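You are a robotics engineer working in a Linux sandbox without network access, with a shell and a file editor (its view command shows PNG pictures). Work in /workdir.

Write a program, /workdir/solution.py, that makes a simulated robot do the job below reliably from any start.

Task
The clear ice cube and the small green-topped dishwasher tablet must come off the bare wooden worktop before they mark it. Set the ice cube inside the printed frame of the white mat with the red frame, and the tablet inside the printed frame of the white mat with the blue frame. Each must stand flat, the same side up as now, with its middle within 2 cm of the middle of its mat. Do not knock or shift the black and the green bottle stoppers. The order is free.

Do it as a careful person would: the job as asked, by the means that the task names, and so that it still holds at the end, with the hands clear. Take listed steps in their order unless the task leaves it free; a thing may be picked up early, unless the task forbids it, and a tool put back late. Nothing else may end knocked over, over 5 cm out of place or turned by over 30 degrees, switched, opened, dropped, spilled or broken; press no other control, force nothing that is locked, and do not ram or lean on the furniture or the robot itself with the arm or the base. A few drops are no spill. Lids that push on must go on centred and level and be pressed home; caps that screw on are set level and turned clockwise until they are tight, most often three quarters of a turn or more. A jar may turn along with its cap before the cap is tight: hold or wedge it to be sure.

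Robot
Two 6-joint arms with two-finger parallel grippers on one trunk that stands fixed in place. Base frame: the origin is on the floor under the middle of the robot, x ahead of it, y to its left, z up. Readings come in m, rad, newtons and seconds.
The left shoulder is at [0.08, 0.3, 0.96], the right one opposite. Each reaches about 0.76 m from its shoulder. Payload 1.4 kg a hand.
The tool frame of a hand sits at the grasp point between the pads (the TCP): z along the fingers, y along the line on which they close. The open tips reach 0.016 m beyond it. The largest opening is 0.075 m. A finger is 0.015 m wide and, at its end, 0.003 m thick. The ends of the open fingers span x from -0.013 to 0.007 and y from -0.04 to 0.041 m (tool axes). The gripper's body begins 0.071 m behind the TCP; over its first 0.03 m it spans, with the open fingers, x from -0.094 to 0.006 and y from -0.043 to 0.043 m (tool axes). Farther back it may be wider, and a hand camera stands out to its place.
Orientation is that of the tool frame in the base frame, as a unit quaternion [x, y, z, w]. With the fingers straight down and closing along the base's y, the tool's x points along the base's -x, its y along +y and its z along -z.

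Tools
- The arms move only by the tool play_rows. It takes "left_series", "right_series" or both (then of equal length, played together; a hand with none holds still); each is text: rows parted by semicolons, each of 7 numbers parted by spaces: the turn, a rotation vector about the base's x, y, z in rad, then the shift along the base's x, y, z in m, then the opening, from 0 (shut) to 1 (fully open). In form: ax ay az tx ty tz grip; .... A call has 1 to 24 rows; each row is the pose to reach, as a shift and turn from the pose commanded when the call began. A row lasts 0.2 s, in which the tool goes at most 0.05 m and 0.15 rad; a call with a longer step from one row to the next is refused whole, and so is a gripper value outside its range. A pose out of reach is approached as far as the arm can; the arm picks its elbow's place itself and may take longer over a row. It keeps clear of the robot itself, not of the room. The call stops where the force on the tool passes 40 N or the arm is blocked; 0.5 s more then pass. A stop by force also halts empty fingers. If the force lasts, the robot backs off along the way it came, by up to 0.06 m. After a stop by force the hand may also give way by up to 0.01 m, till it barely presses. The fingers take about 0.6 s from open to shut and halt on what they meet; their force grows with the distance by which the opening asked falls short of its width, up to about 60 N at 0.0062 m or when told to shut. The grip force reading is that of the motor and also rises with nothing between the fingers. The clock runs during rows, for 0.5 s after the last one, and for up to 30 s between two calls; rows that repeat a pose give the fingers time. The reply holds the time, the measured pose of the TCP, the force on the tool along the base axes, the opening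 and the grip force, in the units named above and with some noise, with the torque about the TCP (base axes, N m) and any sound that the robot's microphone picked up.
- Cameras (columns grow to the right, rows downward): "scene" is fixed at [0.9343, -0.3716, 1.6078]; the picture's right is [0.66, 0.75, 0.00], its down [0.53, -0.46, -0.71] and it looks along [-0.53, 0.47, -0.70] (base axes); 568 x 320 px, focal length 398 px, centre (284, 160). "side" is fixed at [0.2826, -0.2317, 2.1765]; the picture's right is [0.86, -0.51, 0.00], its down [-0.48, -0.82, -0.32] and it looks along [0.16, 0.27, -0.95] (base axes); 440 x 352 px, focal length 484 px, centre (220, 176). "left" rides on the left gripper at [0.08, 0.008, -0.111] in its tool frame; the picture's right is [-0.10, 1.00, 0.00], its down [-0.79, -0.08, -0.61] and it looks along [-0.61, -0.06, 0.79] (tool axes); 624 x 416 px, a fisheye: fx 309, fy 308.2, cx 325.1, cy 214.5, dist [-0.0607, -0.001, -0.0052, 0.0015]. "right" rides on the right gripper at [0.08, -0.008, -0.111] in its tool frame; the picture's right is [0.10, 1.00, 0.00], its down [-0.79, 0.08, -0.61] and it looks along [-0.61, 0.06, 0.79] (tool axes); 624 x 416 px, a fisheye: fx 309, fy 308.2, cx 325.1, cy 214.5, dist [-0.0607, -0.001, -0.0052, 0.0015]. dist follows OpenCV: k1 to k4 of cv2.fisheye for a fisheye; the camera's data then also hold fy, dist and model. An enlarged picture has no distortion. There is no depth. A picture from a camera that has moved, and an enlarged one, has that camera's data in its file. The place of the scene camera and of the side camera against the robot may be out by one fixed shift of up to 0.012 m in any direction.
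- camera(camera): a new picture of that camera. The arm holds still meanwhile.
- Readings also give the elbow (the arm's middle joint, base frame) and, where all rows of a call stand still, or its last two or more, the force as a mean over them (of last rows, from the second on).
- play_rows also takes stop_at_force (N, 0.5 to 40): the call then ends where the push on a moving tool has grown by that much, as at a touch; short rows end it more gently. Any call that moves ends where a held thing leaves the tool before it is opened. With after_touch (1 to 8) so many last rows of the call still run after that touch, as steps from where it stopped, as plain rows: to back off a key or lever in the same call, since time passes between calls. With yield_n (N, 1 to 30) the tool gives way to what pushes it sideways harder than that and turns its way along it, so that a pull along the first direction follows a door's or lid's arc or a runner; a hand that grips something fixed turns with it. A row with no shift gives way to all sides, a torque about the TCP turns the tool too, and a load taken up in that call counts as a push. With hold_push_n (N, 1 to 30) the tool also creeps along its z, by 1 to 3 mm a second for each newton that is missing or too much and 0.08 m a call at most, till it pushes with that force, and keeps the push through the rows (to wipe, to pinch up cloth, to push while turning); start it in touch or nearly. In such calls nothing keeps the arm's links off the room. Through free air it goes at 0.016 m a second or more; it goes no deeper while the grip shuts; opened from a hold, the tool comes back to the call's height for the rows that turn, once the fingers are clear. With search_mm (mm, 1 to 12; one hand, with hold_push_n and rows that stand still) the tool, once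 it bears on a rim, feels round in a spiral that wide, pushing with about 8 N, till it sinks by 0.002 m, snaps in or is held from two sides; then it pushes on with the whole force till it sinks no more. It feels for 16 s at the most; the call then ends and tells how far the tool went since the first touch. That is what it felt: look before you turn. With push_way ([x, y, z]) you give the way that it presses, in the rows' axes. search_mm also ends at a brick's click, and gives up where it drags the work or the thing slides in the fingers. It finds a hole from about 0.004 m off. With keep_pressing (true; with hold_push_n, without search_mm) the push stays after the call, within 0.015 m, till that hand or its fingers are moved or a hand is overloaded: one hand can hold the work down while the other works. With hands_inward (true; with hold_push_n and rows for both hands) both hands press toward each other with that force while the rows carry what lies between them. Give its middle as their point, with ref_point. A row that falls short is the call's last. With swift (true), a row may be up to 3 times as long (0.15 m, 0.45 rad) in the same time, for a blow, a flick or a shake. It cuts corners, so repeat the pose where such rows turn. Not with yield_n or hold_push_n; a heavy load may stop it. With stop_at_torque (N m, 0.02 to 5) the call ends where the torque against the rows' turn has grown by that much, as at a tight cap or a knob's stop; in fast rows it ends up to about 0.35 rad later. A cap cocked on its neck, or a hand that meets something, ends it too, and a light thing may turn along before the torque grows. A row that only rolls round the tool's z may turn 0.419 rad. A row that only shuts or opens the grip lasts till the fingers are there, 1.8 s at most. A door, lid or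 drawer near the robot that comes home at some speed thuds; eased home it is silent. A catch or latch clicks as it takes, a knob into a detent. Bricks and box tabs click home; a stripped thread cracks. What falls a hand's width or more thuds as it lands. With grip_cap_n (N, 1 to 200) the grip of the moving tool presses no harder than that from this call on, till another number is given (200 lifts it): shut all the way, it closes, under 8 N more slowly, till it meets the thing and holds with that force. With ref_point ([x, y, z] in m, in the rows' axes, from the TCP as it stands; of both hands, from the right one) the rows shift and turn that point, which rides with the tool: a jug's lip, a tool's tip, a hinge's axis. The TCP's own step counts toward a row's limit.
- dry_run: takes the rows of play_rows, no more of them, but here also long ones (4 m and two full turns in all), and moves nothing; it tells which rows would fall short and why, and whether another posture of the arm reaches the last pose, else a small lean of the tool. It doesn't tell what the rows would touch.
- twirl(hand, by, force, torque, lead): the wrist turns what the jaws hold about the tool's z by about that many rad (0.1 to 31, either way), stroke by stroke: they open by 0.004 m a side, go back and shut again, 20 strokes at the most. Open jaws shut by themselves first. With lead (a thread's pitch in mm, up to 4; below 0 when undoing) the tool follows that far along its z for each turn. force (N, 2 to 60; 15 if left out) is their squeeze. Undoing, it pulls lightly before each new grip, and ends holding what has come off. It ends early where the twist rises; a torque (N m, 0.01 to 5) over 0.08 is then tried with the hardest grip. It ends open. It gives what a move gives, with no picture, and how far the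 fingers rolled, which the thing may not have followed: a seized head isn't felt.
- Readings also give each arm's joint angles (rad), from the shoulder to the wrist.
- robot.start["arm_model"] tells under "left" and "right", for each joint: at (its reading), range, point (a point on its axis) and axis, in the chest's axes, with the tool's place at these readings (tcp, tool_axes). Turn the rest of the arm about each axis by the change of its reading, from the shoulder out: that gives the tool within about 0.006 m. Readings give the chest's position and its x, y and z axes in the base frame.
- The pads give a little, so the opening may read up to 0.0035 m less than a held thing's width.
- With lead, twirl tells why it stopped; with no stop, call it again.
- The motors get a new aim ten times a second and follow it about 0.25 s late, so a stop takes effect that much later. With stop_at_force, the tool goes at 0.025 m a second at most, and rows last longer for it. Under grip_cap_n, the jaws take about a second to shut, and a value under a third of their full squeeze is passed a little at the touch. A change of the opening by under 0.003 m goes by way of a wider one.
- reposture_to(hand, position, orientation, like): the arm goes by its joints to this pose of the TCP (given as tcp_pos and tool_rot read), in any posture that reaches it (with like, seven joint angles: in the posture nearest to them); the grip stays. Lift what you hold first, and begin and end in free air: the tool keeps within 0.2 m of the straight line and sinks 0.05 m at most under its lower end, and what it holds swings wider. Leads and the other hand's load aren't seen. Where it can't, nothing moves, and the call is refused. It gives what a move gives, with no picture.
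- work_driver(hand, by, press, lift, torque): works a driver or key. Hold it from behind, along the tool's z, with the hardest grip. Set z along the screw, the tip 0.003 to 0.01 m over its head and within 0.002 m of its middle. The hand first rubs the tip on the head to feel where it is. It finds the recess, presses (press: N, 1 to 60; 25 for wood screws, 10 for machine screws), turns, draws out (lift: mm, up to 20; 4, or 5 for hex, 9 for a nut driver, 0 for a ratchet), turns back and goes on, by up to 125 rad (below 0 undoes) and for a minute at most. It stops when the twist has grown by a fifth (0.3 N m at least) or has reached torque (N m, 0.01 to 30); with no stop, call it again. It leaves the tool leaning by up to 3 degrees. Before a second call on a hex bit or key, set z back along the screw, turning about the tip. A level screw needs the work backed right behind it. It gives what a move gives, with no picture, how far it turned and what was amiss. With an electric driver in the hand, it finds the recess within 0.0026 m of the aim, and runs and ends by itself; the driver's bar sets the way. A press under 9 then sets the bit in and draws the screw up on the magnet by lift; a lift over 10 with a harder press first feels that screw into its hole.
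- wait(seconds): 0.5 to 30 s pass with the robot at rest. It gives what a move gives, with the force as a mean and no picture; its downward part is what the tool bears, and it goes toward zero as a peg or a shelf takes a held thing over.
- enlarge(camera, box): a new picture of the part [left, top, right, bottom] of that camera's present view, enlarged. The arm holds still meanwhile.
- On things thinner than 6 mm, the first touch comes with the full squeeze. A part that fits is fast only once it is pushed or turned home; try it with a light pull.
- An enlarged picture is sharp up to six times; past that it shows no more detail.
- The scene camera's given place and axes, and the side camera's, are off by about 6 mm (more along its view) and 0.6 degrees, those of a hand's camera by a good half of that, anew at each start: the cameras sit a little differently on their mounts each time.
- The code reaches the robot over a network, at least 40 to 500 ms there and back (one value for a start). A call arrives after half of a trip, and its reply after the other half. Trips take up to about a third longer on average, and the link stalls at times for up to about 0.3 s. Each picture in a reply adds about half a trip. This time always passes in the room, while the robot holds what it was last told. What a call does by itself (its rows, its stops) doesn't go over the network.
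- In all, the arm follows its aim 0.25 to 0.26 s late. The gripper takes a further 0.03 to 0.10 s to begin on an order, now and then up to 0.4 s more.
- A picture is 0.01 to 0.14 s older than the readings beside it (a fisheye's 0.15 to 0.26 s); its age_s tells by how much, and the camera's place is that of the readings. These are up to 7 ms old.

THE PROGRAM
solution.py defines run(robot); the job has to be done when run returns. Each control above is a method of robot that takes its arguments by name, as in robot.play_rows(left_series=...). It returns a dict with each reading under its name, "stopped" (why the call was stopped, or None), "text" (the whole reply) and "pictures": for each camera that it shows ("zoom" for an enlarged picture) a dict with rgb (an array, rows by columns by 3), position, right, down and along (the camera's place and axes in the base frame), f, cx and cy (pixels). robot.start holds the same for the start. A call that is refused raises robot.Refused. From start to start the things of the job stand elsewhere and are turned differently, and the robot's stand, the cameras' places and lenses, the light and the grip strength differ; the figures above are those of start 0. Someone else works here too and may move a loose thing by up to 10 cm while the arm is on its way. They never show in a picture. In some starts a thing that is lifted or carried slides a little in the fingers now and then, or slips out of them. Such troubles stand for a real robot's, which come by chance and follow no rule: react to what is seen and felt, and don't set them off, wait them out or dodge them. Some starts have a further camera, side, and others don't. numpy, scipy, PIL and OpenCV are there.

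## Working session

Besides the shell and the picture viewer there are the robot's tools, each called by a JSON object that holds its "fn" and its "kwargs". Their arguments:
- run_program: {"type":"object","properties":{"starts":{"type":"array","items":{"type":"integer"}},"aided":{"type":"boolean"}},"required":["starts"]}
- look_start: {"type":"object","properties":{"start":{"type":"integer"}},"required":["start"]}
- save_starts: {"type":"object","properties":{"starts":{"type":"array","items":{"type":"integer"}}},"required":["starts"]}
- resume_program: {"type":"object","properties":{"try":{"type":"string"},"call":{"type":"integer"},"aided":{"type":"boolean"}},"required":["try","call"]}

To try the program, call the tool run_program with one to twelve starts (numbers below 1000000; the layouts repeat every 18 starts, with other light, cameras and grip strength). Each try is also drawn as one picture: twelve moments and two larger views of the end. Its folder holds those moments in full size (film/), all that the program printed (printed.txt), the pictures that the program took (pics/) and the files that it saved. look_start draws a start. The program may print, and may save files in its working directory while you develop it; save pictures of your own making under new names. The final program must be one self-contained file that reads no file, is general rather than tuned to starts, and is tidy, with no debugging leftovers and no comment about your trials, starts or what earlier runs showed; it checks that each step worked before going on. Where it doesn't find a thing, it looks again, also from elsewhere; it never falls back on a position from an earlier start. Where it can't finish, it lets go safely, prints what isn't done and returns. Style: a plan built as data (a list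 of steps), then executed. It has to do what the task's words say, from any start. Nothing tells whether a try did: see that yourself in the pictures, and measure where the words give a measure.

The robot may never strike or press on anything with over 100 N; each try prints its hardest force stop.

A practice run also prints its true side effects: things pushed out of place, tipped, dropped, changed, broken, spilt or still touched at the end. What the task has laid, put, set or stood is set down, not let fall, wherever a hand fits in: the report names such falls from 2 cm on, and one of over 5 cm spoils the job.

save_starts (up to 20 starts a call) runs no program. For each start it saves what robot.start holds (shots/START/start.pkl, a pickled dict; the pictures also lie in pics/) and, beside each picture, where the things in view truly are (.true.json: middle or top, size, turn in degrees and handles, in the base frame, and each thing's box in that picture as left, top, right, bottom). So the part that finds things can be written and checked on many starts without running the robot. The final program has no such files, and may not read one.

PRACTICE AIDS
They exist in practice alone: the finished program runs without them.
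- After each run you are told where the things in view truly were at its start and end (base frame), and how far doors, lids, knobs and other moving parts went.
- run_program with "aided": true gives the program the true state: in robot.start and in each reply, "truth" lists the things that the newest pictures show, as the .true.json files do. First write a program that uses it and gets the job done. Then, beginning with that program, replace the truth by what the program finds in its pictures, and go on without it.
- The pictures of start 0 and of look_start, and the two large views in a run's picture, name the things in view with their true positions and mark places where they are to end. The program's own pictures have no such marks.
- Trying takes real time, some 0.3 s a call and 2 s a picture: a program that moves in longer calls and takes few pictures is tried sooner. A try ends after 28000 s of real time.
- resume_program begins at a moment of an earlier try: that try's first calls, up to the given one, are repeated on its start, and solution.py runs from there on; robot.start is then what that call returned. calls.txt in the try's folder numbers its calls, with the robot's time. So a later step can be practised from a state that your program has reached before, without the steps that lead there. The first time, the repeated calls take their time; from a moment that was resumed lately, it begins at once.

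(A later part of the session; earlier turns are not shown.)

View /workdir/v/a.png

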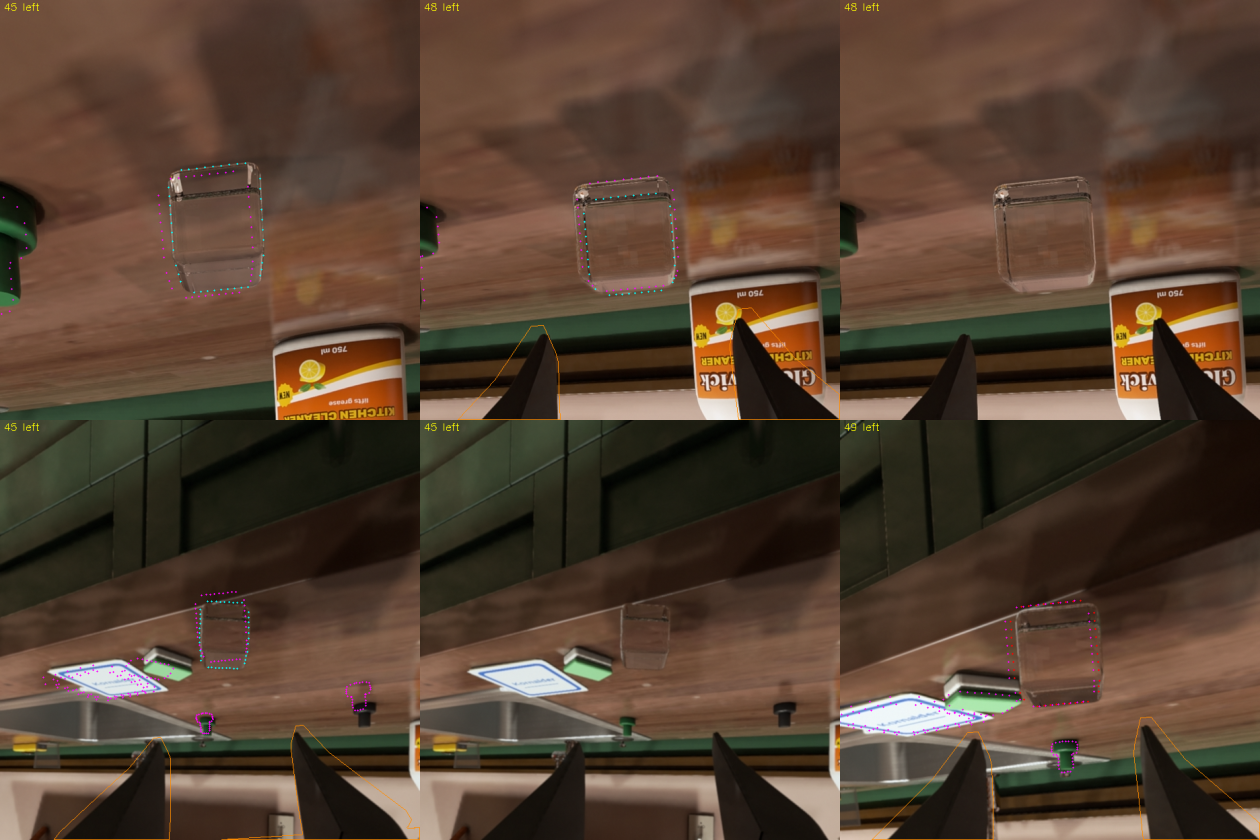

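```bash
cd /workdir && ls src && wc -l src/*.py && cat build.sh && cat src/a_head.py src/b_view.py src/c_outline.py
```

```text
a_head.py
b_view.py
c_outline.py
d_belief.py
e_arm.py
f_eyes.py
g_plan.py
h_job.py
z_dev.py
   78 src/a_head.py
  100 src/b_view.py
  211 src/c_outline.py
  141 src/d_belief.py
  250 src/e_arm.py
  192 src/f_eyes.py
  258 src/g_plan.py
  324 src/h_job.py
   78 src/z_dev.py
 1632 total
#!/bin/bash
cd /workdir; cat src/[a-y]_*.py > sol.py
if [ "$1" = dev ]; then cat sol.py src/z_dev.py > solution.py; elif [ "$1" = final ]; then cp sol.py solution.py; fi
"""Set the ice cube on the red-framed mat and the dishwasher tablet on the blue-framed mat."""
import re
from collections import Counter, namedtuple
from copy import copy, deepcopy
from functools import cached_property
from itertools import chain, product

import cv2
import numpy as np
from scipy.ndimage import maximum_filter
from scipy.spatial.transform import Rotation

UP = np.array([0.0, 0.0, 1.0])
DEG = np.pi / 180
WORKTOP_Z = 0.91
WORKTOP_MIDDLE, NEAREST_WORKTOP = np.array([0.6, 0.0]), 0.28

# Half sizes, height and yaw symmetry; the pixels per metre needed to find it; the outline scores that
# confirm it where it is expected and that settle a search for it.
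Kind = namedtuple("Kind", "half height period resolution fair sure")
ICE, TABLET = "ice cube", "tablet"
RED_MAT, BLUE_MAT = "red-framed mat", "blue-framed mat"
MATS = (RED_MAT, BLUE_MAT)
# The two stoppers, and room for whatever else looks like one and has to be kept clear of.
STOPPERS = tuple(f"stopper {number}" for number in range(1, 5))
KINDS = {
    TABLET: Kind((0.019, 0.0135), 0.016, 180 * DEG, 600, 0.65, 0.78),
    **dict.fromkeys(MATS, Kind((0.047, 0.047), 0.002, 90 * DEG, 200, 0.42, 0.68)),
    **dict.fromkeys(STOPPERS, Kind((0.016, 0.016), 0.035, 0.0, 600, 0.50, 0.63)),
    ICE: Kind((0.016, 0.016), 0.032, 90 * DEG, 1000, 0.50, 0.76),
}
MAT_OF = {ICE: RED_MAT, TABLET: BLUE_MAT}
NEEDED = {ICE, TABLET, *MATS}
SOUGHT = NEEDED | set(STOPPERS[:2])
FRAME_INNER, FRAME_OUTER = 0.0365, 0.0411
ICE_ROUNDING = 0.003
MAT_THICKNESS = KINDS[RED_MAT].height


class Setback(Exception):
    """A step did not work out, so the rest of the plan has to be made anew."""


def unit(vectors):
    return vectors / (np.linalg.norm(vectors, axis=-1, keepdims=True) + 1e-12)


def turn(vector):
    return Rotation.from_rotvec(vector).as_matrix()


def wrap(angle, period=2 * np.pi):
    return (angle + period / 2) % period - period / 2


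def towards(heading):
    return np.stack([np.cos(heading), np.sin(heading), np.zeros_like(heading)], -1)


def on_worktop(place, height=0.0):
    place = np.asarray(place, float)[..., :2]
    return np.concatenate([place, np.full(place.shape[:-1] + (1,), WORKTOP_Z + height)], -1)


def apart(a, b):
    return float(np.hypot(a[0] - b[0], a[1] - b[1]))


def size_of(name):
    return float(np.hypot(*KINDS[name].half)) if KINDS[name].period else KINDS[name].half[0]


def grid(*axes):
    return np.stack(np.meshgrid(*axes, indexing="ij"), -1)


def blur(image, sigma):
    return cv2.GaussianBlur(image, (0, 0), sigma)


# ---------------------------------------------------------------- pictures

class View:
    """A picture with the place and the lens of its camera."""

    def __init__(self, picture, camera):
        self.camera = camera
        self.rgb = np.asarray(picture["rgb"], np.float32)
        self.eye = np.array(picture["position"], float)
        self.axes = Rotation.from_matrix([picture[k] for k in ("right", "down", "along")]).as_matrix()
        self.focal = np.array([picture["f"], picture.get("fy", picture["f"])], float)
        self.centre = np.array([picture["cx"], picture["cy"]], float)
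        self.fisheye = picture["dist"] if picture.get("model") == "fisheye" else None
        self.size = np.array(self.rgb.shape[1::-1])
        self.hidden = np.zeros(self.rgb.shape[:2], np.uint8)
        self.given_eye, self.given_axes = self.eye, self.axes
        self.pivot, self.frame = self.eye, self.axes.T

    def over(self, level):
        """The same view for things that stand so far above the worktop."""
        view = copy(self)
        view.eye, view.given_eye, view.pivot = np.array([self.eye, self.given_eye, self.pivot]) - level * UP
        return view

    def lens(self, local):
        """Pixels of points given in the camera's axes."""
        if self.fisheye is None:
            scale = 1 / np.maximum(local[..., 2], 1e-4)
        else:
            radius = np.hypot(local[..., 0], local[..., 1]) + 1e-12
            angle = np.arctan2(radius, local[..., 2])
            bend = np.polyval([*self.fisheye[::-1], 1.0], np.minimum(angle, 1.3) ** 2)
            scale = angle * bend / radius
        return self.centre + self.focal * local[..., :2] * scale[..., None]

    def project(self, points):
        return self.lens((points - self.eye) @ self.axes.T)

    @staticmethod
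    def sample(image, pixels):
        flat = np.float32(pixels).reshape(-1, 2) - np.float32(0.5)
        width = int(np.sqrt(len(flat))) + 1
        rows = np.pad(flat, ((0, width * width - len(flat)), (0, 0))).reshape(width, width, 2)
        values = cv2.remap(image, rows, None, cv2.INTER_LINEAR, borderMode=cv2.BORDER_REPLICATE)
        return values.ravel()[:len(flat)].reshape(pixels.shape[:-1])

    def shows(self, pixels):
        inside = ((pixels > 3) & (pixels < self.size - 3)).all(-1)
        if self.fisheye is not None:
            inside &= np.linalg.norm((pixels - self.centre) / self.focal, axis=-1) < 0.98
        cell = np.clip(pixels, 0, self.size - 1).astype(int)
        return inside & (self.hidden[cell[..., 1], cell[..., 0]] == 0)

    def hide(self, points):
        """Marks what lies behind the solid spanned by these points as not seen."""
        pixels = np.clip(self.project(points), -4000, 4000)
        cv2.fillConvexPoly(self.hidden, cv2.convexHull(np.int32(pixels)), 1)

    def pixels_per_metre(self, points):
        return self.focal[0] / np.linalg.norm(points - self.eye, axis=-1)

    @cached_property
    def light(self):
        return np.log(self.rgb @ np.float32([0.35, 0.45, 0.2]) + 12)

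    @cached_property
    def dark(self):
        return -np.log(self.rgb[..., 0] + 12)

    @cached_property
    def green(self):
        red, green = self.rgb[..., 0], self.rgb[..., 1]
        return (green - red) / (green + red + 24)

    @cached_property
    def dark_or_green(self):
        return self.dark + 2 * self.green

    @cached_property
    def blue(self):
        red, blue = self.rgb[..., 0], self.rgb[..., 2]
        return (blue - red) / (blue + red + 24)

    @cached_property
    def lines(self):
        """Structure tensor of the finest detail, which the wood lacks and the edges of the ice have."""
        fine = blur(self.light, 0.7) - blur(self.light, 1.8)
        across, down = (cv2.Sobel(fine, cv2.CV_32F, *order, scale=1 / 8) for order in ((1, 0), (0, 1)))
        return [blur(product, 1.0) for product in (across * across, across * down, down * down)]

    @cached_property
    def detail(self):
        return 0.5 * np.log(self.lines[0] + self.lines[2] + np.float32(1e-3 ** 2))

    def line_strength(self, pixels, normals):
        xx, xy, yy = (self.sample(part, pixels) for part in self.lines)
        x, y = normals[..., 0], normals[..., 1]
        return 0.5 * np.log(np.maximum(xx * x * x + 2 * xy * x * y + yy * y * y, 0) + 1e-3 ** 2)


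# ---------------------------------------------------------------- outlines of the things

# Points on an edge, with its direction, the way out of the thing, and the picture channel that drops by
# about `contrast` from `gap` inside the edge to `gap` outside it.
Edges = namedtuple("Edges", "points tangents outward channel contrast gap")


def box_corners(half, low, high):
    return grid([-half[0], half[0]], [-half[1], half[1]], [low, high]).reshape(-1, 3)


def drum_corners(radius, low, high):
    angles = np.arange(12) * np.pi / 6
    return np.array([[radius * np.cos(a), radius * np.sin(a), z] for a in angles for z in (low, high)])


def flatten(points, eye, middle):
    ray = unit(middle - eye)
    side = unit(np.cross(ray, np.eye(3)[np.argmin(np.abs(ray))]))
    offsets = points - eye
    return np.float32(np.c_[offsets @ side, offsets @ np.cross(ray, side)] / (offsets @ ray)[:, None])


def silhouette(corners, eye, rounding, spacing):
    """Points, tangents and outward normals on the outline of a rounded convex solid as seen from the eye."""
    middle = corners.mean(0)
    first = corners[cv2.convexHull(flatten(corners, eye, middle), returnPoints=False).ravel()]
    sides = np.roll(first, -1, 0) - first
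    outward = unit(np.cross(first - eye, sides))
    outward *= np.sign(np.sum(outward * (first - middle), -1, keepdims=True))
    seen_length = np.linalg.norm(np.cross(sides, unit(first - eye)), axis=-1)
    counts = np.round(seen_length / spacing).astype(int)
    index = np.repeat(np.arange(len(first)), counts)
    along = np.concatenate([(np.arange(n) + 0.75) / (n + 0.5) for n in counts])[:, None]
    return first[index] + along * sides[index] + rounding * outward[index], unit(sides)[index], outward[index]


def square(half, reach, count, height):
    """Points, tangents and outward normals on the sides of a level square, up to `reach` from their middles."""
    outward = np.repeat([towards(k * np.pi / 2) for k in range(4)], count, 0)
    tangents = np.cross(UP, outward)
    along = np.tile(np.linspace(-reach, reach, count), 4)[:, None]
    return half * outward + along * tangents + height * UP, tangents, outward


def stopper_outline(eye):
    solids = drum_corners(0.0148, 0.001, 0.0115), drum_corners(0.0078, 0.012, 0.034)
    parts = []
    for own, other in (solids, solids[::-1]):
        edge = silhouette(own, eye, 0.001, 0.004)
        cover = cv2.convexHull(flatten(other, eye, other.mean(0)))
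        beside = flatten(edge[0] + 0.002 * edge[2], eye, other.mean(0))
        free = [cv2.pointPolygonTest(cover, tuple(map(float, p)), False) < 0 for p in beside]
        parts.append([array[free] for array in edge])
    return [np.concatenate(pair) for pair in zip(*parts)]


def outline(name, pose, eye):
    """The edges that a thing standing at pose (x, y, yaw) shows to the eye."""
    axes, foot = turn(pose[2] * UP), on_worktop(pose)
    eye = (eye - foot) @ axes
    half, height = np.array(KINDS[name].half), KINDS[name].height
    if name in MATS:
        inner = square(FRAME_INNER, 0.028, 6, height)
        outer = square(FRAME_OUTER, 0.028, 6, height)
        frame = [np.concatenate(pair) for pair in zip(inner, (outer[0], outer[1], -outer[2]))]
        edges = [Edges(*frame, "light", 0.2, 0.0023),
                 Edges(*silhouette(box_corners(half, 0.0005, height), eye, 0, 0.012), "light", 0.4, 0.003)]
    elif name == TABLET:
        green_layer = box_corners(half - 0.0015, 0.0115, height - 0.0015)
        edges = [Edges(*silhouette(green_layer, eye, 0.0015, 0.004), "green", 0.12, 0.003)]
    elif name in STOPPERS:
        edges = [Edges(*stopper_outline(eye), "dark_or_green", 0.6, 0.003)]
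    else:
        core = box_corners(half - ICE_ROUNDING, ICE_ROUNDING, height - ICE_ROUNDING)
        edges = [Edges(*silhouette(core, eye, ICE_ROUNDING - 0.0003, 0.003), "lines", 0.8, 0.0025)]
    return [e._replace(points=e.points @ axes.T + foot, tangents=e.tangents @ axes.T, outward=e.outward @ axes.T)
            for e in edges]


def in_picture(view, edges):
    """Pixels and unit normals of the edge points, and their gap in pixels."""
    pixels = view.project(edges.points)
    tangents = unit(view.project(edges.points + 1e-4 * edges.tangents) - pixels)
    normals = tangents[:, ::-1] * [1, -1]
    gaps = np.sum((view.project(edges.points + edges.gap * edges.outward) - pixels) * normals, -1)
    return pixels, normals * np.sign(gaps)[:, None], np.abs(gaps)


def edge_response(view, edges, pixels, normals, gaps):
    """How strongly the picture shows the edges at these pixels; 1 is a clear edge."""
    if edges.channel == "lines":
        step = np.clip(gaps, 4.0, 9.0)[..., None] * normals
        outside = np.maximum(view.line_strength(pixels + step, normals), view.line_strength(pixels + 1.6 * step, normals))
        return (view.line_strength(pixels, normals) - outside) / edges.contrast
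    step = np.maximum(gaps, 0.9)[..., None] * normals
    channel = getattr(view, edges.channel)
    return (view.sample(channel, pixels - step) - view.sample(channel, pixels + step)) / edges.contrast


def match(view, all_edges, shifts, slack, needed):
    """Share of an outline that the picture confirms, for each of the shifts.

    Slack widens the edges; where less than the needed share of them is in view, the rest counts as missing.
    """
    total, seen, count = 0.0, 0.0, 0
    for edges in all_edges:
        _, normals, gaps = in_picture(view, edges)
        pixels = view.project(edges.points + shifts[:, None])
        shown = view.shows(pixels)
        response = np.tanh(edge_response(view, edges, pixels, normals, slack * gaps))
        total, seen, count = total + (response * shown).sum(-1), seen + shown.sum(-1), count + len(gaps)
    return total / np.maximum(seen, needed * count + 1e-9)


def best_pose(view, name, guess, radius, step, yaws, slack=1.0, needed=0.85):
    """The best matching pose on a grid round the guess, and its score."""
    steps = np.arange(-radius, radius + 1e-9, step)
    shifts = grid(steps, steps, [0.0]).reshape(-1, 3)
    best = -1.0, np.array(guess)
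    for yaw in yaws if KINDS[name].period else [0.0]:
        pose = np.array([guess[0], guess[1], yaw])
        scores = match(view, outline(name, pose, view.eye), shifts, slack, needed)
        if scores.max() > best[0]:
            best = scores.max(), pose + shifts[scores.argmax()]
    return best


def polish(view, name, pose):
    return best_pose(view, name, pose, 0.0024, 0.0006, pose[2] + np.arange(-6, 7, 2) * DEG, slack=0.5)


def circle(count):
    return towards(np.arange(count) * 2 * np.pi / count)[:, :2]


def rings(view, name, places, radii):
    """Pixels on rings of these radii round the middle of a small thing at each of the places."""
    middles = on_worktop(places, KINDS[name].height * (0.85 if name == TABLET else 0.45))
    offsets = np.multiply.outer(radii, circle(12)) * view.pixels_per_metre(middles)[..., None, None, None]
    return view.project(middles)[..., None, None, :] + offsets


def blob_map(view, name, cells, cell):
    """A cheap measure, over a grid on the worktop, of where a thing may be."""
    points = on_worktop(cells, KINDS[name].height / 2)
    shown = view.shows(view.project(points))
    if name in MATS:
        light = view.sample(view.light, view.project(points))
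        ink = np.minimum(cv2.morphologyEx(light, cv2.MORPH_BLACKHAT, np.ones((7, 7))), 0.4) * shown
        paper = cv2.morphologyEx(light, cv2.MORPH_CLOSE, np.ones((7, 7)))
        ink *= np.clip((paper - blur(light, 0.08 / cell) + 0.1) / 0.3, 0, 1)
        radius = np.linalg.norm(grid(*[np.arange(-28, 29) * cell] * 2), axis=-1)
        return cv2.filter2D(ink, -1, np.float32((radius > 0.037) & (radius < 0.05)))
    channel = view.detail if name == ICE else view.green if name == TABLET else view.dark_or_green
    smooth = blur(channel, 0.002 * np.median(view.pixels_per_metre(points[shown])))
    radii = [0.011, 0.015, 0.019, 0.033] if name == ICE else [0.007, 0.033]
    samples = view.sample(smooth, rings(view, name, cells, radii))
    inside, around = np.sort(samples[..., :-1, :].max(-2), -1), np.sort(samples[..., -1, :], -1)
    return (inside[..., :6].mean(-1) - around[..., 5:9].mean(-1)) * shown


def looks_right(view, name, pose):
    """Colour checks that tell things of a like outline apart."""
    if name in MATS:
        frame, paper = (view.project(square(half, 0.026, 6, 0.002)[0] @ turn(pose[2] * UP).T + on_worktop(pose))
                        for half in ((FRAME_INNER + FRAME_OUTER) / 2, 0.031))
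        tints = (view.sample(view.blue, frame) - view.sample(view.blue, paper))[view.shows(frame)]
        return len(tints) > 0 and np.mean(tints) * (1 if name == BLUE_MAT else -1) > 0.02
    pixels = rings(view, name, pose, [0.004, 0.008, 0.029, 0.034])
    colours = np.stack([view.sample(channel, pixels) for channel in (view.light, view.green, view.blue)], -1)
    around = colours[2:][view.shows(pixels[2:])]
    if len(around) < 12 or not view.shows(pixels[:2]).all():
        return False
    wood = np.median(around, 0)
    plain = np.mean((np.abs(around - wood) < [0.45, 0.06, 0.09]).all(-1))
    clear = np.mean((np.abs(colours[:2] - wood) < [0.45, 0.06, 0.09]).all(-1))
    lighter, greener, _ = np.median(colours[:2], (0, 1)) - wood
    glare = 0.06 * (wood[0] > np.log(170))
    if plain < 0.6 or not (-0.33 < wood[1] < glare - 0.02 and -0.5 < wood[2] < glare - 0.04):
        return False
    if name == ICE:
        return abs(lighter) < 0.3 and clear > 0.7
    if name == TABLET:
        return greener > 0.1 and wood[0] + lighter > min(wood[0] - 0.25, np.log(110))
    return lighter + 0.9 < 9 * greener and (lighter < -0.15 or (lighter < 0.25 and greener > 0.17))


def search_round(view, name, place, radius):
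    yaws = np.arange(0, KINDS[name].period - 1e-6, 7.5 * DEG)
    return polish(view, name, best_pose(view, name, place, radius, 0.002, yaws)[1])


def search(view, name, middle, radius, tries=3):
    """Matches of a thing within a circle on the worktop as (score, pose), the best first."""
    cell = 0.002 if name in MATS else 0.004
    steps = np.arange(-radius - 0.05, radius + 0.05, cell)
    cells = grid(middle[0] + steps, middle[1] + steps)
    shown = view.shows(view.project(on_worktop(cells)))
    if shown.sum() < 100:
        return []
    cells = cells[np.ix_(shown.any(1), shown.any(0))]
    blobs = blob_map(view, name, cells, cell)
    peaks = (blobs == maximum_filter(blobs, round(0.028 / cell))) & (blobs > 0)
    peaks &= np.linalg.norm(cells - middle[:2], axis=-1) < radius
    places = cells[peaks][np.argsort(-blobs[peaks])[:30]]
    places = places[:2 * tries] if name in MATS else [p for p in places if looks_right(view, name, p)][:tries]
    found = [search_round(view, name, place, 0.012) for place in places]
    return sorted((entry for entry in found if looks_right(view, name, entry[1])), key=lambda entry: -entry[0])
```

```bash
cd /workdir && cat src/d_belief.py src/e_arm.py
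```

```text
# ---------------------------------------------------------------- what is known

class Belief:
    """The things' poses and the cameras' errors (shift and turn), with their joint uncertainty."""

    def __init__(self):
        self.slots, self.mean, self.spread = {}, np.zeros(0), np.zeros((0, 0))
        self.known = set()

    def __getitem__(self, key):
        return self.mean[self.slots[key]].copy()

    def reset(self, key, value, sigmas):
        if key not in self.slots:
            self.slots[key] = slice(len(self.mean), len(self.mean) + len(value))
            self.mean, self.spread = np.pad(self.mean, (0, len(value))), np.pad(self.spread, (0, len(value)))
        slot = self.slots[key]
        self.mean[slot] = value
        self.spread[slot, :] = self.spread[:, slot] = 0
        self.loosen(key, sigmas)

    def loosen(self, key, sigmas):
        self.spread[self.slots[key], self.slots[key]] += np.diag(np.square(sigmas))

    def shift(self, name, way, sigmas):
        """Notes that a thing was slid this way; what stands on a mat goes with it."""
        for thing in self.known:
            if thing != name and name in MATS and apart(self[thing], self[name]) < KINDS[name].half[0]:
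                self.shift(thing, way, sigmas)
        self.mean[self.slots[name]] += way
        self.loosen(name, sigmas)

    def place(self, name, pose, sigma):
        self.reset(name, pose, [sigma, sigma, 8 * DEG])
        self.known.add(name)

    def aim(self, view):
        """Puts the view's camera where it is believed to be."""
        error = self[view.camera]
        spin = turn(view.frame @ error[3:])
        view.eye = view.pivot + view.frame @ error[:3] + spin @ (view.given_eye - view.pivot)
        view.axes = view.given_axes @ spin.T

    def slopes(self, view, name, points, directions):
        """How far a thing's points go along these directions in the picture for each change of the belief."""
        nudged = view.project(points[:, None] + 1e-4 * np.eye(3)) - view.project(points)[:, None]
        pull = np.sum(nudged * directions[:, None], -1) / 1e-4
        rows = np.zeros((len(points), len(self.mean)))
        rows[:, self.slots[name]] = np.c_[pull[:, :2], np.cross(points - on_worktop(self[name]), pull)[:, 2]]
        rows[:, self.slots[view.camera]] = -np.c_[pull @ view.frame, np.cross(points - view.pivot, pull) @ view.frame]
        return rows

    def doubt(self, view, name):
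        """Standard error, on the worktop, of the place where the view is expected to show a thing."""
        rows = self.slopes(view, name, np.array([on_worktop(self[name])] * 2), np.eye(2))
        rows = np.linalg.solve(rows[:, self.slots[name]][:, :2], rows)
        return np.sqrt(np.linalg.eigvalsh(rows @ self.spread @ rows.T)[-1])

    def edge_misses(self, view, name, reach):
        """Slopes, misses in pixels and weights of a thing's edge points against the edges nearby."""
        parts = []
        scale = view.pixels_per_metre(on_worktop(self[name]))
        sigma = np.hypot(0.5, (0.0009 if name == ICE else 0.0004) * scale)
        offsets = np.linspace(-1, 1, 25) * max(reach * scale, 1.5)
        for edges in outline(name, self[name], view.eye):
            pixels, normals, gaps = in_picture(view, edges)
            narrow = np.broadcast_to(gaps if name == ICE else np.minimum(gaps, 1.2), (len(offsets), len(gaps)))
            response = edge_response(view, edges, pixels + offsets[:, None, None] * normals, normals, narrow)
            misses = offsets[response.argmax(0)]
            usable = view.shows(pixels) & (response.max(0) > 0.3)
            weights = usable * 8 / len(gaps) / (sigma ** 2 + (misses * 0.001 / reach) ** 2)
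            parts.append((self.slopes(view, name, edges.points, normals), misses, weights))
        return [np.concatenate(part) for part in zip(*parts)]

    def fuse(self, view, name, seen, least_score):
        """Takes in a thing's outline, which the view shows near the pose `seen`, if it fits well enough."""
        def marks(pose):
            return np.repeat(on_worktop(pose[:2] + 0.012 * towards(pose[2] + np.array([0, np.pi]))[:, :2]), 2, 0)

        def adjust(rows, misses, weights):
            hessian = information + rows.T @ (rows * weights[:, None])
            self.mean += np.linalg.solve(hessian, rows.T @ (weights * misses) - information @ (self.mean - prior))
            self.aim(view)
            return hessian

        prior, information = self.mean.copy(), np.linalg.inv(self.spread)
        directions, goal = np.tile(np.eye(2), (2, 1)), view.project(marks(seen))
        for _ in range(3):
            points = marks(self[name])
            adjust(self.slopes(view, name, points, directions), np.sum((goal - view.project(points)) * directions, -1), np.ones(4))
        for reach in (0.003, 0.002, 0.0012):
            adjust(*self.edge_misses(view, name, reach))
        score = match(view, outline(name, self[name], view.eye), np.zeros((1, 3)), 0.6, 0.45)[0]
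        surprise = (self.mean - prior) @ information @ (self.mean - prior)
        fits = score >= least_score and surprise < 40
        if fits:
            rows, misses, weights = self.edge_misses(view, name, 0.0012)
            self.spread = np.linalg.inv(adjust(rows, misses, weights * np.clip((score - 0.25) / 0.65, 0.3, 1) ** 5))
        else:
            self.mean = prior
            self.aim(view)
        return fits

    def in_view(self, view, name):
        """Whether the view shows enough of a thing's expected place to tell if it is there."""
        pose = self[name]
        middle = on_worktop(pose, KINDS[name].height / 2)
        slope = (view.eye[2] - WORKTOP_Z) / np.linalg.norm(view.eye - middle)
        if slope < (0.2 if name in MATS else 0.14) or view.pixels_per_metre(middle) < KINDS[name].resolution:
            return False
        points = np.concatenate([edges.points for edges in outline(name, pose, view.eye)])
        return view.shows(view.project(points)).mean() > (0.45 if name in MATS else 0.7)

    def off_mats(self, name):
        """How far a small thing's middle is outside the nearest mat."""
        mats = [self[mat] for mat in MATS if mat in self.known and name not in MATS]
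        offsets = [(on_worktop(self[name]) - on_worktop(mat)) @ turn(mat[2] * UP) for mat in mats]
        return min((np.abs(offset).max() for offset in offsets), default=1.0) - KINDS[RED_MAT].half[0]

    def level(self, name):
        return MAT_THICKNESS if self.off_mats(name) < 0.004 else 0.0

    def track(self, view, name):
        """Looks for a thing where it is expected, and takes in what is seen of it."""
        view = view.over(self.level(name))
        self.aim(view)
        self.loosen(name, [0.0007, 0.0007, 0.3 * DEG])
        pose, radius = self[name], np.clip(3 * self.doubt(view, name), 0.006, 0.054)
        yaw_steps = np.ceil(np.sqrt(np.diag(self.spread)[self.slots[name]][2]) / (3 * DEG)) + 1
        yaws = pose[2] + 5 * DEG * np.arange(-yaw_steps, yaw_steps + 1)
        score, seen = best_pose(view, name, pose, radius, 0.002 if radius > 0.015 else 0.001, yaws, needed=0.45)
        if score < KINDS[name].sure + 0.1:
            better, elsewhere = best_pose(view, name, pose, radius + 0.016, 0.002, yaws, needed=0.45)
            if better > max(score + 0.1, KINDS[name].sure):
                score, seen = better, elsewhere
                self.loosen(name, [0.01, 0.01, 5 * DEG])
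        plausible = looks_right(view, name, seen) or self.off_mats(name) < 0.02
        least_score = KINDS[name].fair if plausible else np.inf if name in MATS else KINDS[name].sure
        return score > least_score / 2 and self.fuse(view, name, seen, least_score)


# ---------------------------------------------------------------- the arms

Pose = namedtuple("Pose", "tcp frame")
FULL_OPENING = 0.075
# How far each joint's friction lets it trail its command.
JOINT_PLAY = np.array([0.005, 0.015, 0.0, 0.011, 0.01, 0.008, 0.007])
# A nearly straight arm is hard to steer, so some reach is always kept in hand.
LEAST_REACH, SHORT_REACH = 0.003, 0.02
ERROR_PIVOT = np.array([0.0, 0.0, -0.12])
# A finger's far and near edges as the hand's camera sees them, in tool axes with y counted from its pad.
FINGER_BACK = np.array([(-0.004, 0, 0.014), (-0.014, 0, 0.002), (-0.025, 0, -0.013), (-0.034, 0, -0.032)])
FINGER_FRONT = np.array([(0.0065, 0.0022, 0.015), (0.0065, 0.0077, -0.012), (0.0065, 0.0155, -0.032),
                         (0.0065, 0.0225, -0.050)])
GRIPPER_BODY = grid([-0.094, 0.009], [-0.064, 0.064], [-0.1, -0.056]).reshape(-1, 3)
HAND_CAMERA, HAND_CAMERA_RADIUS = np.array([0.08, 0.0, -0.111]), 0.018


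def tool_frame(heading, lean):
    """Axes of a hand whose fingers close level and lean out from straight down towards the heading."""
    heading, lean = np.broadcast_arrays(heading, lean)
    out, cos, sin = towards(heading), np.cos(lean)[..., None], np.sin(lean)[..., None]
    return np.stack([-cos * out - sin * UP, np.cross(UP, out), sin * out - cos * UP], -1)


def heading_of(frame):
    return np.arctan2(-frame[..., 0, 1], frame[..., 1, 1])


def ahead_of(frame):
    """The level direction in which the fingers lean; it fades as they come to point straight down."""
    ahead = frame[..., 2] * [1, 1, 0]
    return ahead / np.maximum(np.linalg.norm(ahead, axis=-1, keepdims=True), 0.3)


def moved(pose, way):
    """The pose after a turn and a shift, both in the base frame."""
    return Pose(pose.tcp + way[3:], turn(way[:3]) @ pose.frame)


def way_between(start, end):
    return np.r_[Rotation.from_matrix(end.frame @ start.frame.T).as_rotvec(), end.tcp - start.tcp]


def in_base(pose, points):
    return pose.tcp[..., None, :] + points @ np.swapaxes(pose.frame, -1, -2)


def along_line(corners, count):
    shares = (np.arange(count)[:, None] + 0.5) / count
    return np.concatenate([a + shares * (b - a) for a, b in zip(corners, corners[1:])])


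def on_fingers(points, opening):
    """The points of one finger on both fingers."""
    return [(points + [0, opening / 2, 0]) * [1, side, 1] for side in (1, -1)]


def finger_edges(opening):
    parts = []
    for corners, outward in ((FINGER_BACK, -1), (FINGER_FRONT, 1)):
        for line, side in zip(on_fingers(corners, opening), (1, -1)):
            tangents = np.repeat(unit(np.diff(line, axis=0)), 5, 0)
            parts.append((along_line(line, 5), tangents, np.tile([0.0, side * outward, 0.0], (len(tangents), 1))))
    return Edges(*[np.concatenate(part) for part in zip(*parts)], "dark", 0.6, 0.0008)


class Arm:
    """One arm with its hand camera. Poses are true ones: the believed error of the readings is allowed for."""

    def __init__(self, robot, side, belief):
        self.robot, self.side, self.belief = robot, side, belief
        self.readings = robot.start
        self.opening = self.width
        self.load, self.command, self.lag = None, self.read_pose, np.zeros(len(JOINT_PLAY))
        belief.reset(side, np.zeros(6), [0.004, 0.004, 0.003, 2.5 * DEG, 3 * DEG, 2 * DEG])

        view, pose = View(robot.start["pictures"][side], side), self.read_pose
        self.camera_place, self.camera_axes = (view.eye - pose.tcp) @ pose.frame, view.axes @ pose.frame
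        self.mount_error, self.mount_score = np.zeros(3), 0.45

        self.model = model = robot.start["arm_model"][side]
        self.chest = chest = np.array(robot.start["chest position"])
        joints, roll_axis = np.array(model["point"]) + chest, np.array(model["axis"][6])
        wrist = joints[6] + roll_axis * ((joints[5] - joints[6]) @ roll_axis)
        self.base, self.shoulder = joints[0], (apart(joints[0], joints[1]), joints[1][2])
        self.links = np.linalg.norm(np.diff([joints[1], joints[3], joints[4], wrist], axis=0), axis=-1)
        self.wrist = np.array(model["tool_axes"]) @ (wrist - chest - model["tcp"])

    @property
    def read_pose(self):
        frame = Rotation.from_quat(self.readings[f"{self.side}_tool_rot"]).as_matrix()
        return Pose(np.array(self.readings[f"{self.side}_tcp_pos"]), frame)

    @property
    def width(self):
        return self.readings[f"{self.side}_gripper_width"]

    @property
    def error(self):
        """Shift and turn, in tool axes, from the pose that is read to the true one."""
        error = self.belief[self.side]
        spin = turn(error[3:])
        return error[:3] + ERROR_PIVOT - spin @ ERROR_PIVOT, spin

    @property
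    def pose(self):
        (tcp, frame), (shift, spin) = self.read_pose, self.error
        return Pose(tcp + frame @ shift, frame @ spin)

    @property
    def joint_play(self):
        """The turn and shift of the tool that the play of each joint amounts to."""
        axes, shift, tcp, columns = np.eye(3), self.chest, self.read_pose.tcp, []
        angles = np.subtract(self.readings[f"{self.side}_joint angles"], self.model["at"])
        for point, axis, angle in zip(self.model["point"], self.model["axis"], angles):
            point, axis = axes @ point + shift, axes @ axis
            columns.append(np.r_[axis, np.cross(axis, tcp - point)])
            spin = turn(angle * axis)
            axes, shift = spin @ axes, spin @ (shift - point) + point
        return np.transpose(columns) * JOINT_PLAY

    def as_read(self, pose):
        shift, spin = self.error
        frame = pose.frame @ spin.T
        return Pose(pose.tcp - frame @ shift, frame)

    def bearing(self, places):
        offset = np.asarray(places)[..., :2] - self.base[:2]
        return np.arctan2(offset[..., 1], offset[..., 0])

    def stretch(self, pose):
        """How much farther the arm could stretch at this pose, and whether its joints allow the pose."""
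        tcp, frame = self.as_read(pose)
        upper, fore, hand = self.links
        wrist, fingers = tcp + frame @ self.wrist, frame[..., 2]
        out = towards(self.bearing(wrist))
        pitch = np.arctan2(np.sum(fingers * out, -1), -fingers[..., 2])
        far = np.sum((wrist - self.base) * out, -1) - self.shoulder[0] - hand * np.sin(pitch)
        high = wrist[..., 2] + hand * np.cos(pitch) - self.shoulder[1]
        span = np.hypot(far, high)
        bend = np.arccos(np.clip((span ** 2 + fore ** 2 - upper ** 2) / (2 * span * fore), -1, 1))
        return upper + fore - span, (np.abs(np.arctan2(high, far) - bend + np.pi / 2 - pitch) < 1.72) & (span > 0.14)

    def spare_reach(self, pose):
        spare, allowed = self.stretch(pose)
        return np.where(allowed, spare, -1.0)

    def within_reach(self, pose, least=LEAST_REACH, most=np.inf):
        """The pose, shifted along the arm until the spare reach lies between the bounds."""
        for _ in range(3):
            spare = self.stretch(pose)[0][..., None]
            pose = Pose(pose.tcp + (spare - np.clip(spare, least, most)) * towards(self.bearing(pose.tcp)), pose.frame)
        return pose

    def play(self, rows, **options):
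        """Plays rows of (turn, shift) from the pose now commanded, and notes how the joints trail it."""
        before, grip = self.read_pose, np.clip(self.opening / FULL_OPENING, 0, 1)
        series = "; ".join(" ".join(f"{value:.5f}" for value in (*row, grip)) for row in rows)
        try:
            self.readings = self.robot.play_rows(**{f"{self.side}_series": series}, **options)
        except self.robot.Refused as refusal:
            raise Setback(f"a move of the {self.side} arm was refused: {refusal}") from refusal
        travel = np.linalg.norm(way_between(before, self.read_pose) * np.repeat([0.25, 1], 3))
        self.belief.loosen(self.side, [0.0004 + 0.004 * travel, 0.0008 + 0.012 * travel, 0.0004 + 0.004 * travel]
                           + [(0.08 + 1.2 * travel) * DEG] * 3)
        if self.readings["stopped"]:
            self.command, self.lag = self.read_pose, 0 * self.lag
            raise Setback(f"the {self.side} arm was stopped: {self.readings['stopped']}")

        fell_short = re.search(r"out of reach.*?row (\d+)", self.readings["text"])
        self.command = moved(self.command, rows[int(fell_short[1]) - 1 if fell_short else -1])
        play, noise = self.joint_play, np.diag([0.002] * 3 + [0.001] * 3) ** 2
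        unexplained = way_between(self.read_pose, self.command) - play @ self.lag
        self.lag = np.clip(self.lag + play.T @ np.linalg.solve(play @ play.T + noise, unexplained), -1, 1)
        if not fell_short:
            self.command = moved(self.read_pose, play @ self.lag)

    def way_to(self, pose):
        return way_between(self.read_pose, self.as_read(pose))

    def move(self, pose, pace=0.03):
        """Takes up the joints' play, then goes straight to the pose, easing in and out, by about `pace` a row."""
        pose = self.within_reach(pose)
        way, play = self.way_to(pose), self.joint_play
        steps = np.linalg.pinv(play) @ way
        ways = np.sign(steps) * (np.abs(steps) > 0.2)
        lag = self.lag + ways * np.maximum(0.65 - ways * self.lag, 0)
        take_up = way_between(self.command, moved(self.read_pose, play @ lag))
        for_joints = min(np.abs(steps * JOINT_PLAY).max() / 0.06, 6)
        count = int(np.ceil(max(np.linalg.norm(way[:3]) / 0.085, np.linalg.norm(way[3:]) / pace, for_joints, 1.5)))
        shares = 0.5 - 0.5 * np.cos(np.pi * np.r_[:count + 1, count] / count)
        rows = np.r_[np.zeros((1, 6)), [take_up / 2], take_up + np.outer(shares, way)]
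        for first in range(0, len(rows) - 1, 24):
            self.play(rows[first + 1:first + 25] - rows[first])
        if np.linalg.norm(self.way_to(pose)[3:]) > 0.035:
            raise Setback(f"the {self.side} arm did not get where it was sent")

    def settle(self, pose, tolerance, pace=0.012, tries=4):
        """Goes to the pose, and makes up for what the soft joints leave short. Returns the miss.

        A nearly straight arm keeps its elbow still if that brings it close enough.
        """
        pose = self.within_reach(pose)
        for tries_left in range(tries, -1, -1):
            spare, aim = self.spare_reach(self.pose), pose
            if spare < SHORT_REACH and abs(self.spare_reach(pose) - spare) < 0.003:
                aim = self.within_reach(pose, spare, spare)
            angle, miss = np.linalg.norm(self.way_to(aim).reshape(2, 3), axis=-1)
            if not tries_left or (miss < tolerance and angle < 2.5 * DEG):
                return miss
            self.move(aim, pace)

    def set_opening(self, opening, **options):
        """Works the fingers with the joints at ease, so that the hand doesn't creep meanwhile."""
        ease = way_between(self.command, self.read_pose)
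        self.play([ease / 2, ease])
        self.opening = opening
        self.play(np.zeros((4, 6)), **options)

    def view(self, picture):
        """A picture of the hand's camera, with the gripper masked out."""
        view = View(picture, self.side)
        frame = view.axes.T @ self.camera_axes
        pose = Pose(view.eye - frame @ self.camera_place, frame)
        if view.fisheye is not None and self.load is None and self.mount_score < 0.7:
            self.check_mount(view, pose)
        view.eye = view.given_eye = view.eye + frame @ self.mount_error
        view.pivot, view.frame = pose.tcp + frame @ ERROR_PIVOT, frame
        for finger in on_fingers(np.stack([FINGER_BACK, FINGER_FRONT], 1), self.width):
            for part in np.r_[finger[:-1], finger[1:]].reshape(2, -1, 2, 3).swapaxes(0, 1):
                view.hide(in_base(pose, (part.reshape(-1, 1, 3) + box_corners((0.002, 0.002), -0.002, 0.002)).reshape(-1, 3)))
        view.hide(in_base(pose, GRIPPER_BODY))
        self.belief.aim(view)
        return view

    def check_mount(self, view, pose):
        """Finds how the camera sits on its mount from where it shows the fingers."""
        edges = finger_edges(self.width)
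        edges = edges._replace(points=in_base(pose, edges.points), tangents=edges.tangents @ pose.frame.T,
                               outward=edges.outward @ pose.frame.T)
        best = np.zeros(3)
        for step, slack in ((0.0012, 1.6), (0.0002, 0.6)):
            steps = np.arange(-8, 9) * step
            errors = best + grid(steps, steps, 1.6 * steps).reshape(-1, 3) @ view.axes
            scores = match(view, [edges], -errors, slack, 0.85)
            best = errors[scores.argmax()]
        if scores.max() > self.mount_score:
            self.mount_error, self.mount_score = best @ pose.frame, scores.max()
```

```bash
cd /workdir && cat src/f_eyes.py
```

```text
# ---------------------------------------------------------------- looking

# Slides in the fingers that are tried, and the grid on which a held thing's near face is read.
SLIDES = np.arange(-0.004, 0.028, 0.0005)
FACE_HEIGHTS, FACE_WIDTHS = np.arange(-0.04, 0.025, 0.0005), np.linspace(-0.026, 0.026, 105)


def band(profile, low, high):
    """Mean of a profile over the face between these heights above the thing's foot, for each of the slides."""
    return np.interp(np.linspace(low, high, 12) - SLIDES[:, None], FACE_HEIGHTS, profile).mean(1)


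def strips(face, inner, outer):
    """Profiles of the two upright strips between these distances from the middle of the face."""
    return np.array([face[:, (side * FACE_WIDTHS > inner) & (side * FACE_WIDTHS < outer)].mean(1) for side in (-1, 1)])


def tablet_scores(view, pixels):
    """The tablet's face is green above and white below."""
    green = np.median(view.sample(view.green, pixels[:, np.abs(FACE_WIDTHS) < 0.012]), axis=1)
    return band(green, 0.011, 0.015) - band(green, 0.002, 0.009)


def ice_scores(view, pixels):
    """The ice has level lines near its foot that don't run on beside it, and upright edges that end there."""
    level = view.line_strength(pixels, unit(pixels[1:2] - pixels[:1]))
    upright = view.line_strength(pixels, unit(pixels[:, 1:2] - pixels[:, :1]))
    lines = np.quantile(level[:, np.abs(FACE_WIDTHS) < 0.012], 0.2, axis=1) - 0.35 * strips(level, 0.019, 0.026).max(0)
    edges = (strips(upright, 0.0125, 0.0165) - strips(upright, 0.019, 0.023)).min(0)
    return (band(lines, 0.001, 0.007) - 0.7 * band(lines, -0.005, -0.001) - 0.3 * band(lines, 0.010, 0.016)
            + 0.5 * (band(edges, 0.002, 0.010) - band(edges, -0.009, -0.001)))


class Eyes:
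    """Takes pictures and keeps the belief up to date with them."""

    def __init__(self, robot, belief, arms):
        self.robot, self.belief, self.arms = robot, belief, arms
        self.fixed = [camera for camera in ("scene", "side") if camera in robot.start["pictures"]]
        for camera in self.fixed:
            belief.reset(camera, np.zeros(6), [0.009, 0.009, 0.012] + [0.7 * DEG] * 3)
        self.mistakes = []

    def view(self, camera, box=None):
        if box is None:
            picture = self.robot.camera(camera=camera)["pictures"][camera]
        else:
            picture = self.robot.enlarge(camera=camera, box=[int(edge) for edge in box])["pictures"]["zoom"]
        if camera in self.arms:
            return self.arms[camera].view(picture)
        view = View(picture, camera)
        self.belief.aim(view)
        return view

    @staticmethod
    def boxes(view, points, radius):
        """Middles and half sizes of the parts of a view that show so much round each point."""
        half = np.clip(radius * view.pixels_per_metre(points) / view.size[1], 1 / 12, 0.35)[..., None] * view.size
        return np.clip(view.project(points), half, view.size - half), half

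    def close_up(self, view, point, radius):
        middle, half = self.boxes(view, point, radius)
        return self.view(view.camera, [*(middle - half), *(middle + half)])

    def close_ups(self, view, middle, radius):
        """Enlarged pictures that cover a circle on the worktop, the likeliest parts first."""
        steps = np.linspace(-radius, radius, 41)
        points = on_worktop(grid(middle[0] + steps, middle[1] + steps).reshape(-1, 2), 0.016)
        distances = np.linalg.norm(points[:, :2] - middle[:2], axis=-1)
        pixels = view.project(points)
        wanted = view.shows(pixels) & (distances < radius) & (points[:, 0] > NEAREST_WORKTOP)
        wanted &= view.eye[2] - WORKTOP_Z > 0.4 * np.linalg.norm(points - view.eye, axis=-1)
        points, pixels, chance = points[wanted], pixels[wanted], np.exp(-distances[wanted] / (0.3 * radius))
        middles, halves = self.boxes(view, points, 0.1)
        margins = 0.03 * view.pixels_per_metre(points)[:, None]
        covers = (np.abs(middles[:, None] - pixels) < halves[:, None] - margins).all(-1)
        enough = 0.01 * chance.sum()
        while len(points) and (covers @ chance).max() > enough:
            best = (covers @ chance).argmax()
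            chance = chance * ~covers[best]
            yield self.close_up(view, points[best], 0.1)

    def views_of(self, cameras, middle, radius):
        for camera in cameras:
            view = self.view(camera)
            yield view
            yield from self.close_ups(view, middle, radius)

    def is_free(self, name, pose):
        """Whether a match may be this thing: it isn't another one, nor one that proved wrong before."""
        others = [other for other in self.belief.known if other != name and (other in MATS) == (name in MATS)]
        taken = [self.belief[other] for other in others] + [place for other, place in self.mistakes if other == name]
        return all(apart(place, pose) > 0.026 for place in taken)

    def take_in(self, name, view, score, pose):
        self.belief.aim(view)
        self.belief.place(name, pose, 0.05)
        self.belief.fuse(view, name, pose, 0.0)
        self.belief.loosen(name, (1.1 - score) * np.array([0.008, 0.008, 5 * DEG]))

    def find(self, names, views, middle, radius, lenience=0.12):
        """Searches the views, in turn, for things within a circle. Returns the names of those found."""
        matches, found = {name: [] for name in KINDS if name in names}, set()

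        def accept(name, margin):
            for score, pose, view in sorted(matches[name], key=lambda entry: -entry[0]):
                if name not in found and score > KINDS[name].sure + margin and self.is_free(name, pose):
                    self.take_in(name, view, score, pose)
                    found.add(name)

        for view in views:
            for name in [name for name in matches if name not in found]:
                if view.pixels_per_metre(on_worktop(middle)) > KINDS[name].resolution:
                    matches[name] += [(*entry, view) for entry in search(view, name, middle, radius)]
                    accept(name, max(-lenience, 0))
            if len(found) == len(matches):
                break
        for name in matches:
            accept(name, -lenience)
        return found

    def survey(self, cameras):
        """Searches the whole worktop for the things whose place is not known."""
        belief = self.belief
        if set(MATS) - belief.known:
            self.find(set(MATS) - belief.known, map(self.view, cameras), WORKTOP_MIDDLE, 0.62)
        if SOUGHT - belief.known:
            middle = np.mean([belief[mat][:2] for mat in MATS if mat in belief.known] or [WORKTOP_MIDDLE], 0)
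            self.find(SOUGHT - belief.known, self.views_of(cameras, middle, 0.5), middle, 0.55)

    def find_on_mats(self, name, view):
        """Searches the mats near a small thing's last place, where its surroundings don't give it away."""
        belief = self.belief
        for mat in [mat for mat in MATS if mat in belief.known and apart(belief[mat], belief[name]) < 0.15]:
            if name in MAT_OF and belief.in_view(view, mat):
                near = self.close_up(view, on_worktop(belief[mat], 0.016), 0.08).over(MAT_THICKNESS)
                score, pose = search_round(near, name, belief[mat], 0.056)
                if score > KINDS[name].sure:
                    self.take_in(name, near, score, pose)
                    return True
        return False

    def slide(self, arm, view):
        """How far the load has slid down in the fingers, from what its near face shows."""
        load, pose = arm.load, arm.pose
        foot, across = load.foot(pose), pose.frame[:, 1]
        face = foot - load.depth * towards(heading_of(pose.frame)) + grid(FACE_HEIGHTS, FACE_WIDTHS) @ [UP, across]
        if load.name == TABLET:
            return SLIDES[tablet_scores(view, view.project(face)).argmax()]
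        view, lift = self.close_up(view, foot, 0.05), (foot[2] - WORKTOP_Z) * UP
        shifts = lift + grid(np.arange(-2, 3) * 0.0007, -SLIDES).reshape(-1, 2) @ [across, UP]
        fits = match(view, outline(ICE, load.pose(pose), view.eye - lift), shifts, 0.6, 0.45).reshape(5, -1).max(0)
        unchanged = np.abs(SLIDES - load.slide) < 0.004
        return SLIDES[np.argmax(ice_scores(view, view.project(face)) + 2.5 * fits + 0.15 * unchanged)]

    def look(self, arm, needed=(), view=None):
        """Updates the things in the hand's view; those that aren't in their place are sought nearby.

        Tells for each thing that was seen whether the hand's camera showed it: needed ones are sought with all.
        """
        belief, view = self.belief, view or self.view(arm.side)
        seen, missed = {}, set()
        for name in [name for name in KINDS if name in belief.known]:
            own_view, middle = view, on_worktop(belief[name], 0.016)
            if name == ICE:
                if apart(middle, view.eye) > 0.25 or not view.shows(view.project(middle)):
                    continue
                own_view = self.close_up(view, middle, 0.04 + 2 * belief.doubt(view, ICE))
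            if arm.load:
                own_view.hide(in_base(arm.pose, arm.load.corners))
            if not belief.in_view(own_view, name):
                continue
            if belief.track(own_view, name):
                seen[name] = True
            else:
                missed.add(name)
        belief.aim(view)
        for name in [name for name in KINDS if name in (missed | set(needed)) - set(seen) - set(STOPPERS)]:
            place = belief[name]
            views = chain([view], self.close_ups(view, place, 0.13) if name == ICE else [])
            if self.find({name}, views, place, 0.13, 0.12 if name in needed else 0.0):
                seen[name] = True
            elif name in needed and self.find_on_mats(name, view):
                seen[name] = True
            elif name in needed and self.find({name}, self.views_of(self.fixed, place, 0.13), place, 0.13):
                seen[name] = False
        moved = [name for name in STOPPERS if name in missed]
        for name in moved + [name for name in STOPPERS if name not in belief.known][:1]:
            self.find({name}, [view], belief[name] if name in moved else arm.pose.tcp, 0.15, -0.15)
        return seen
```

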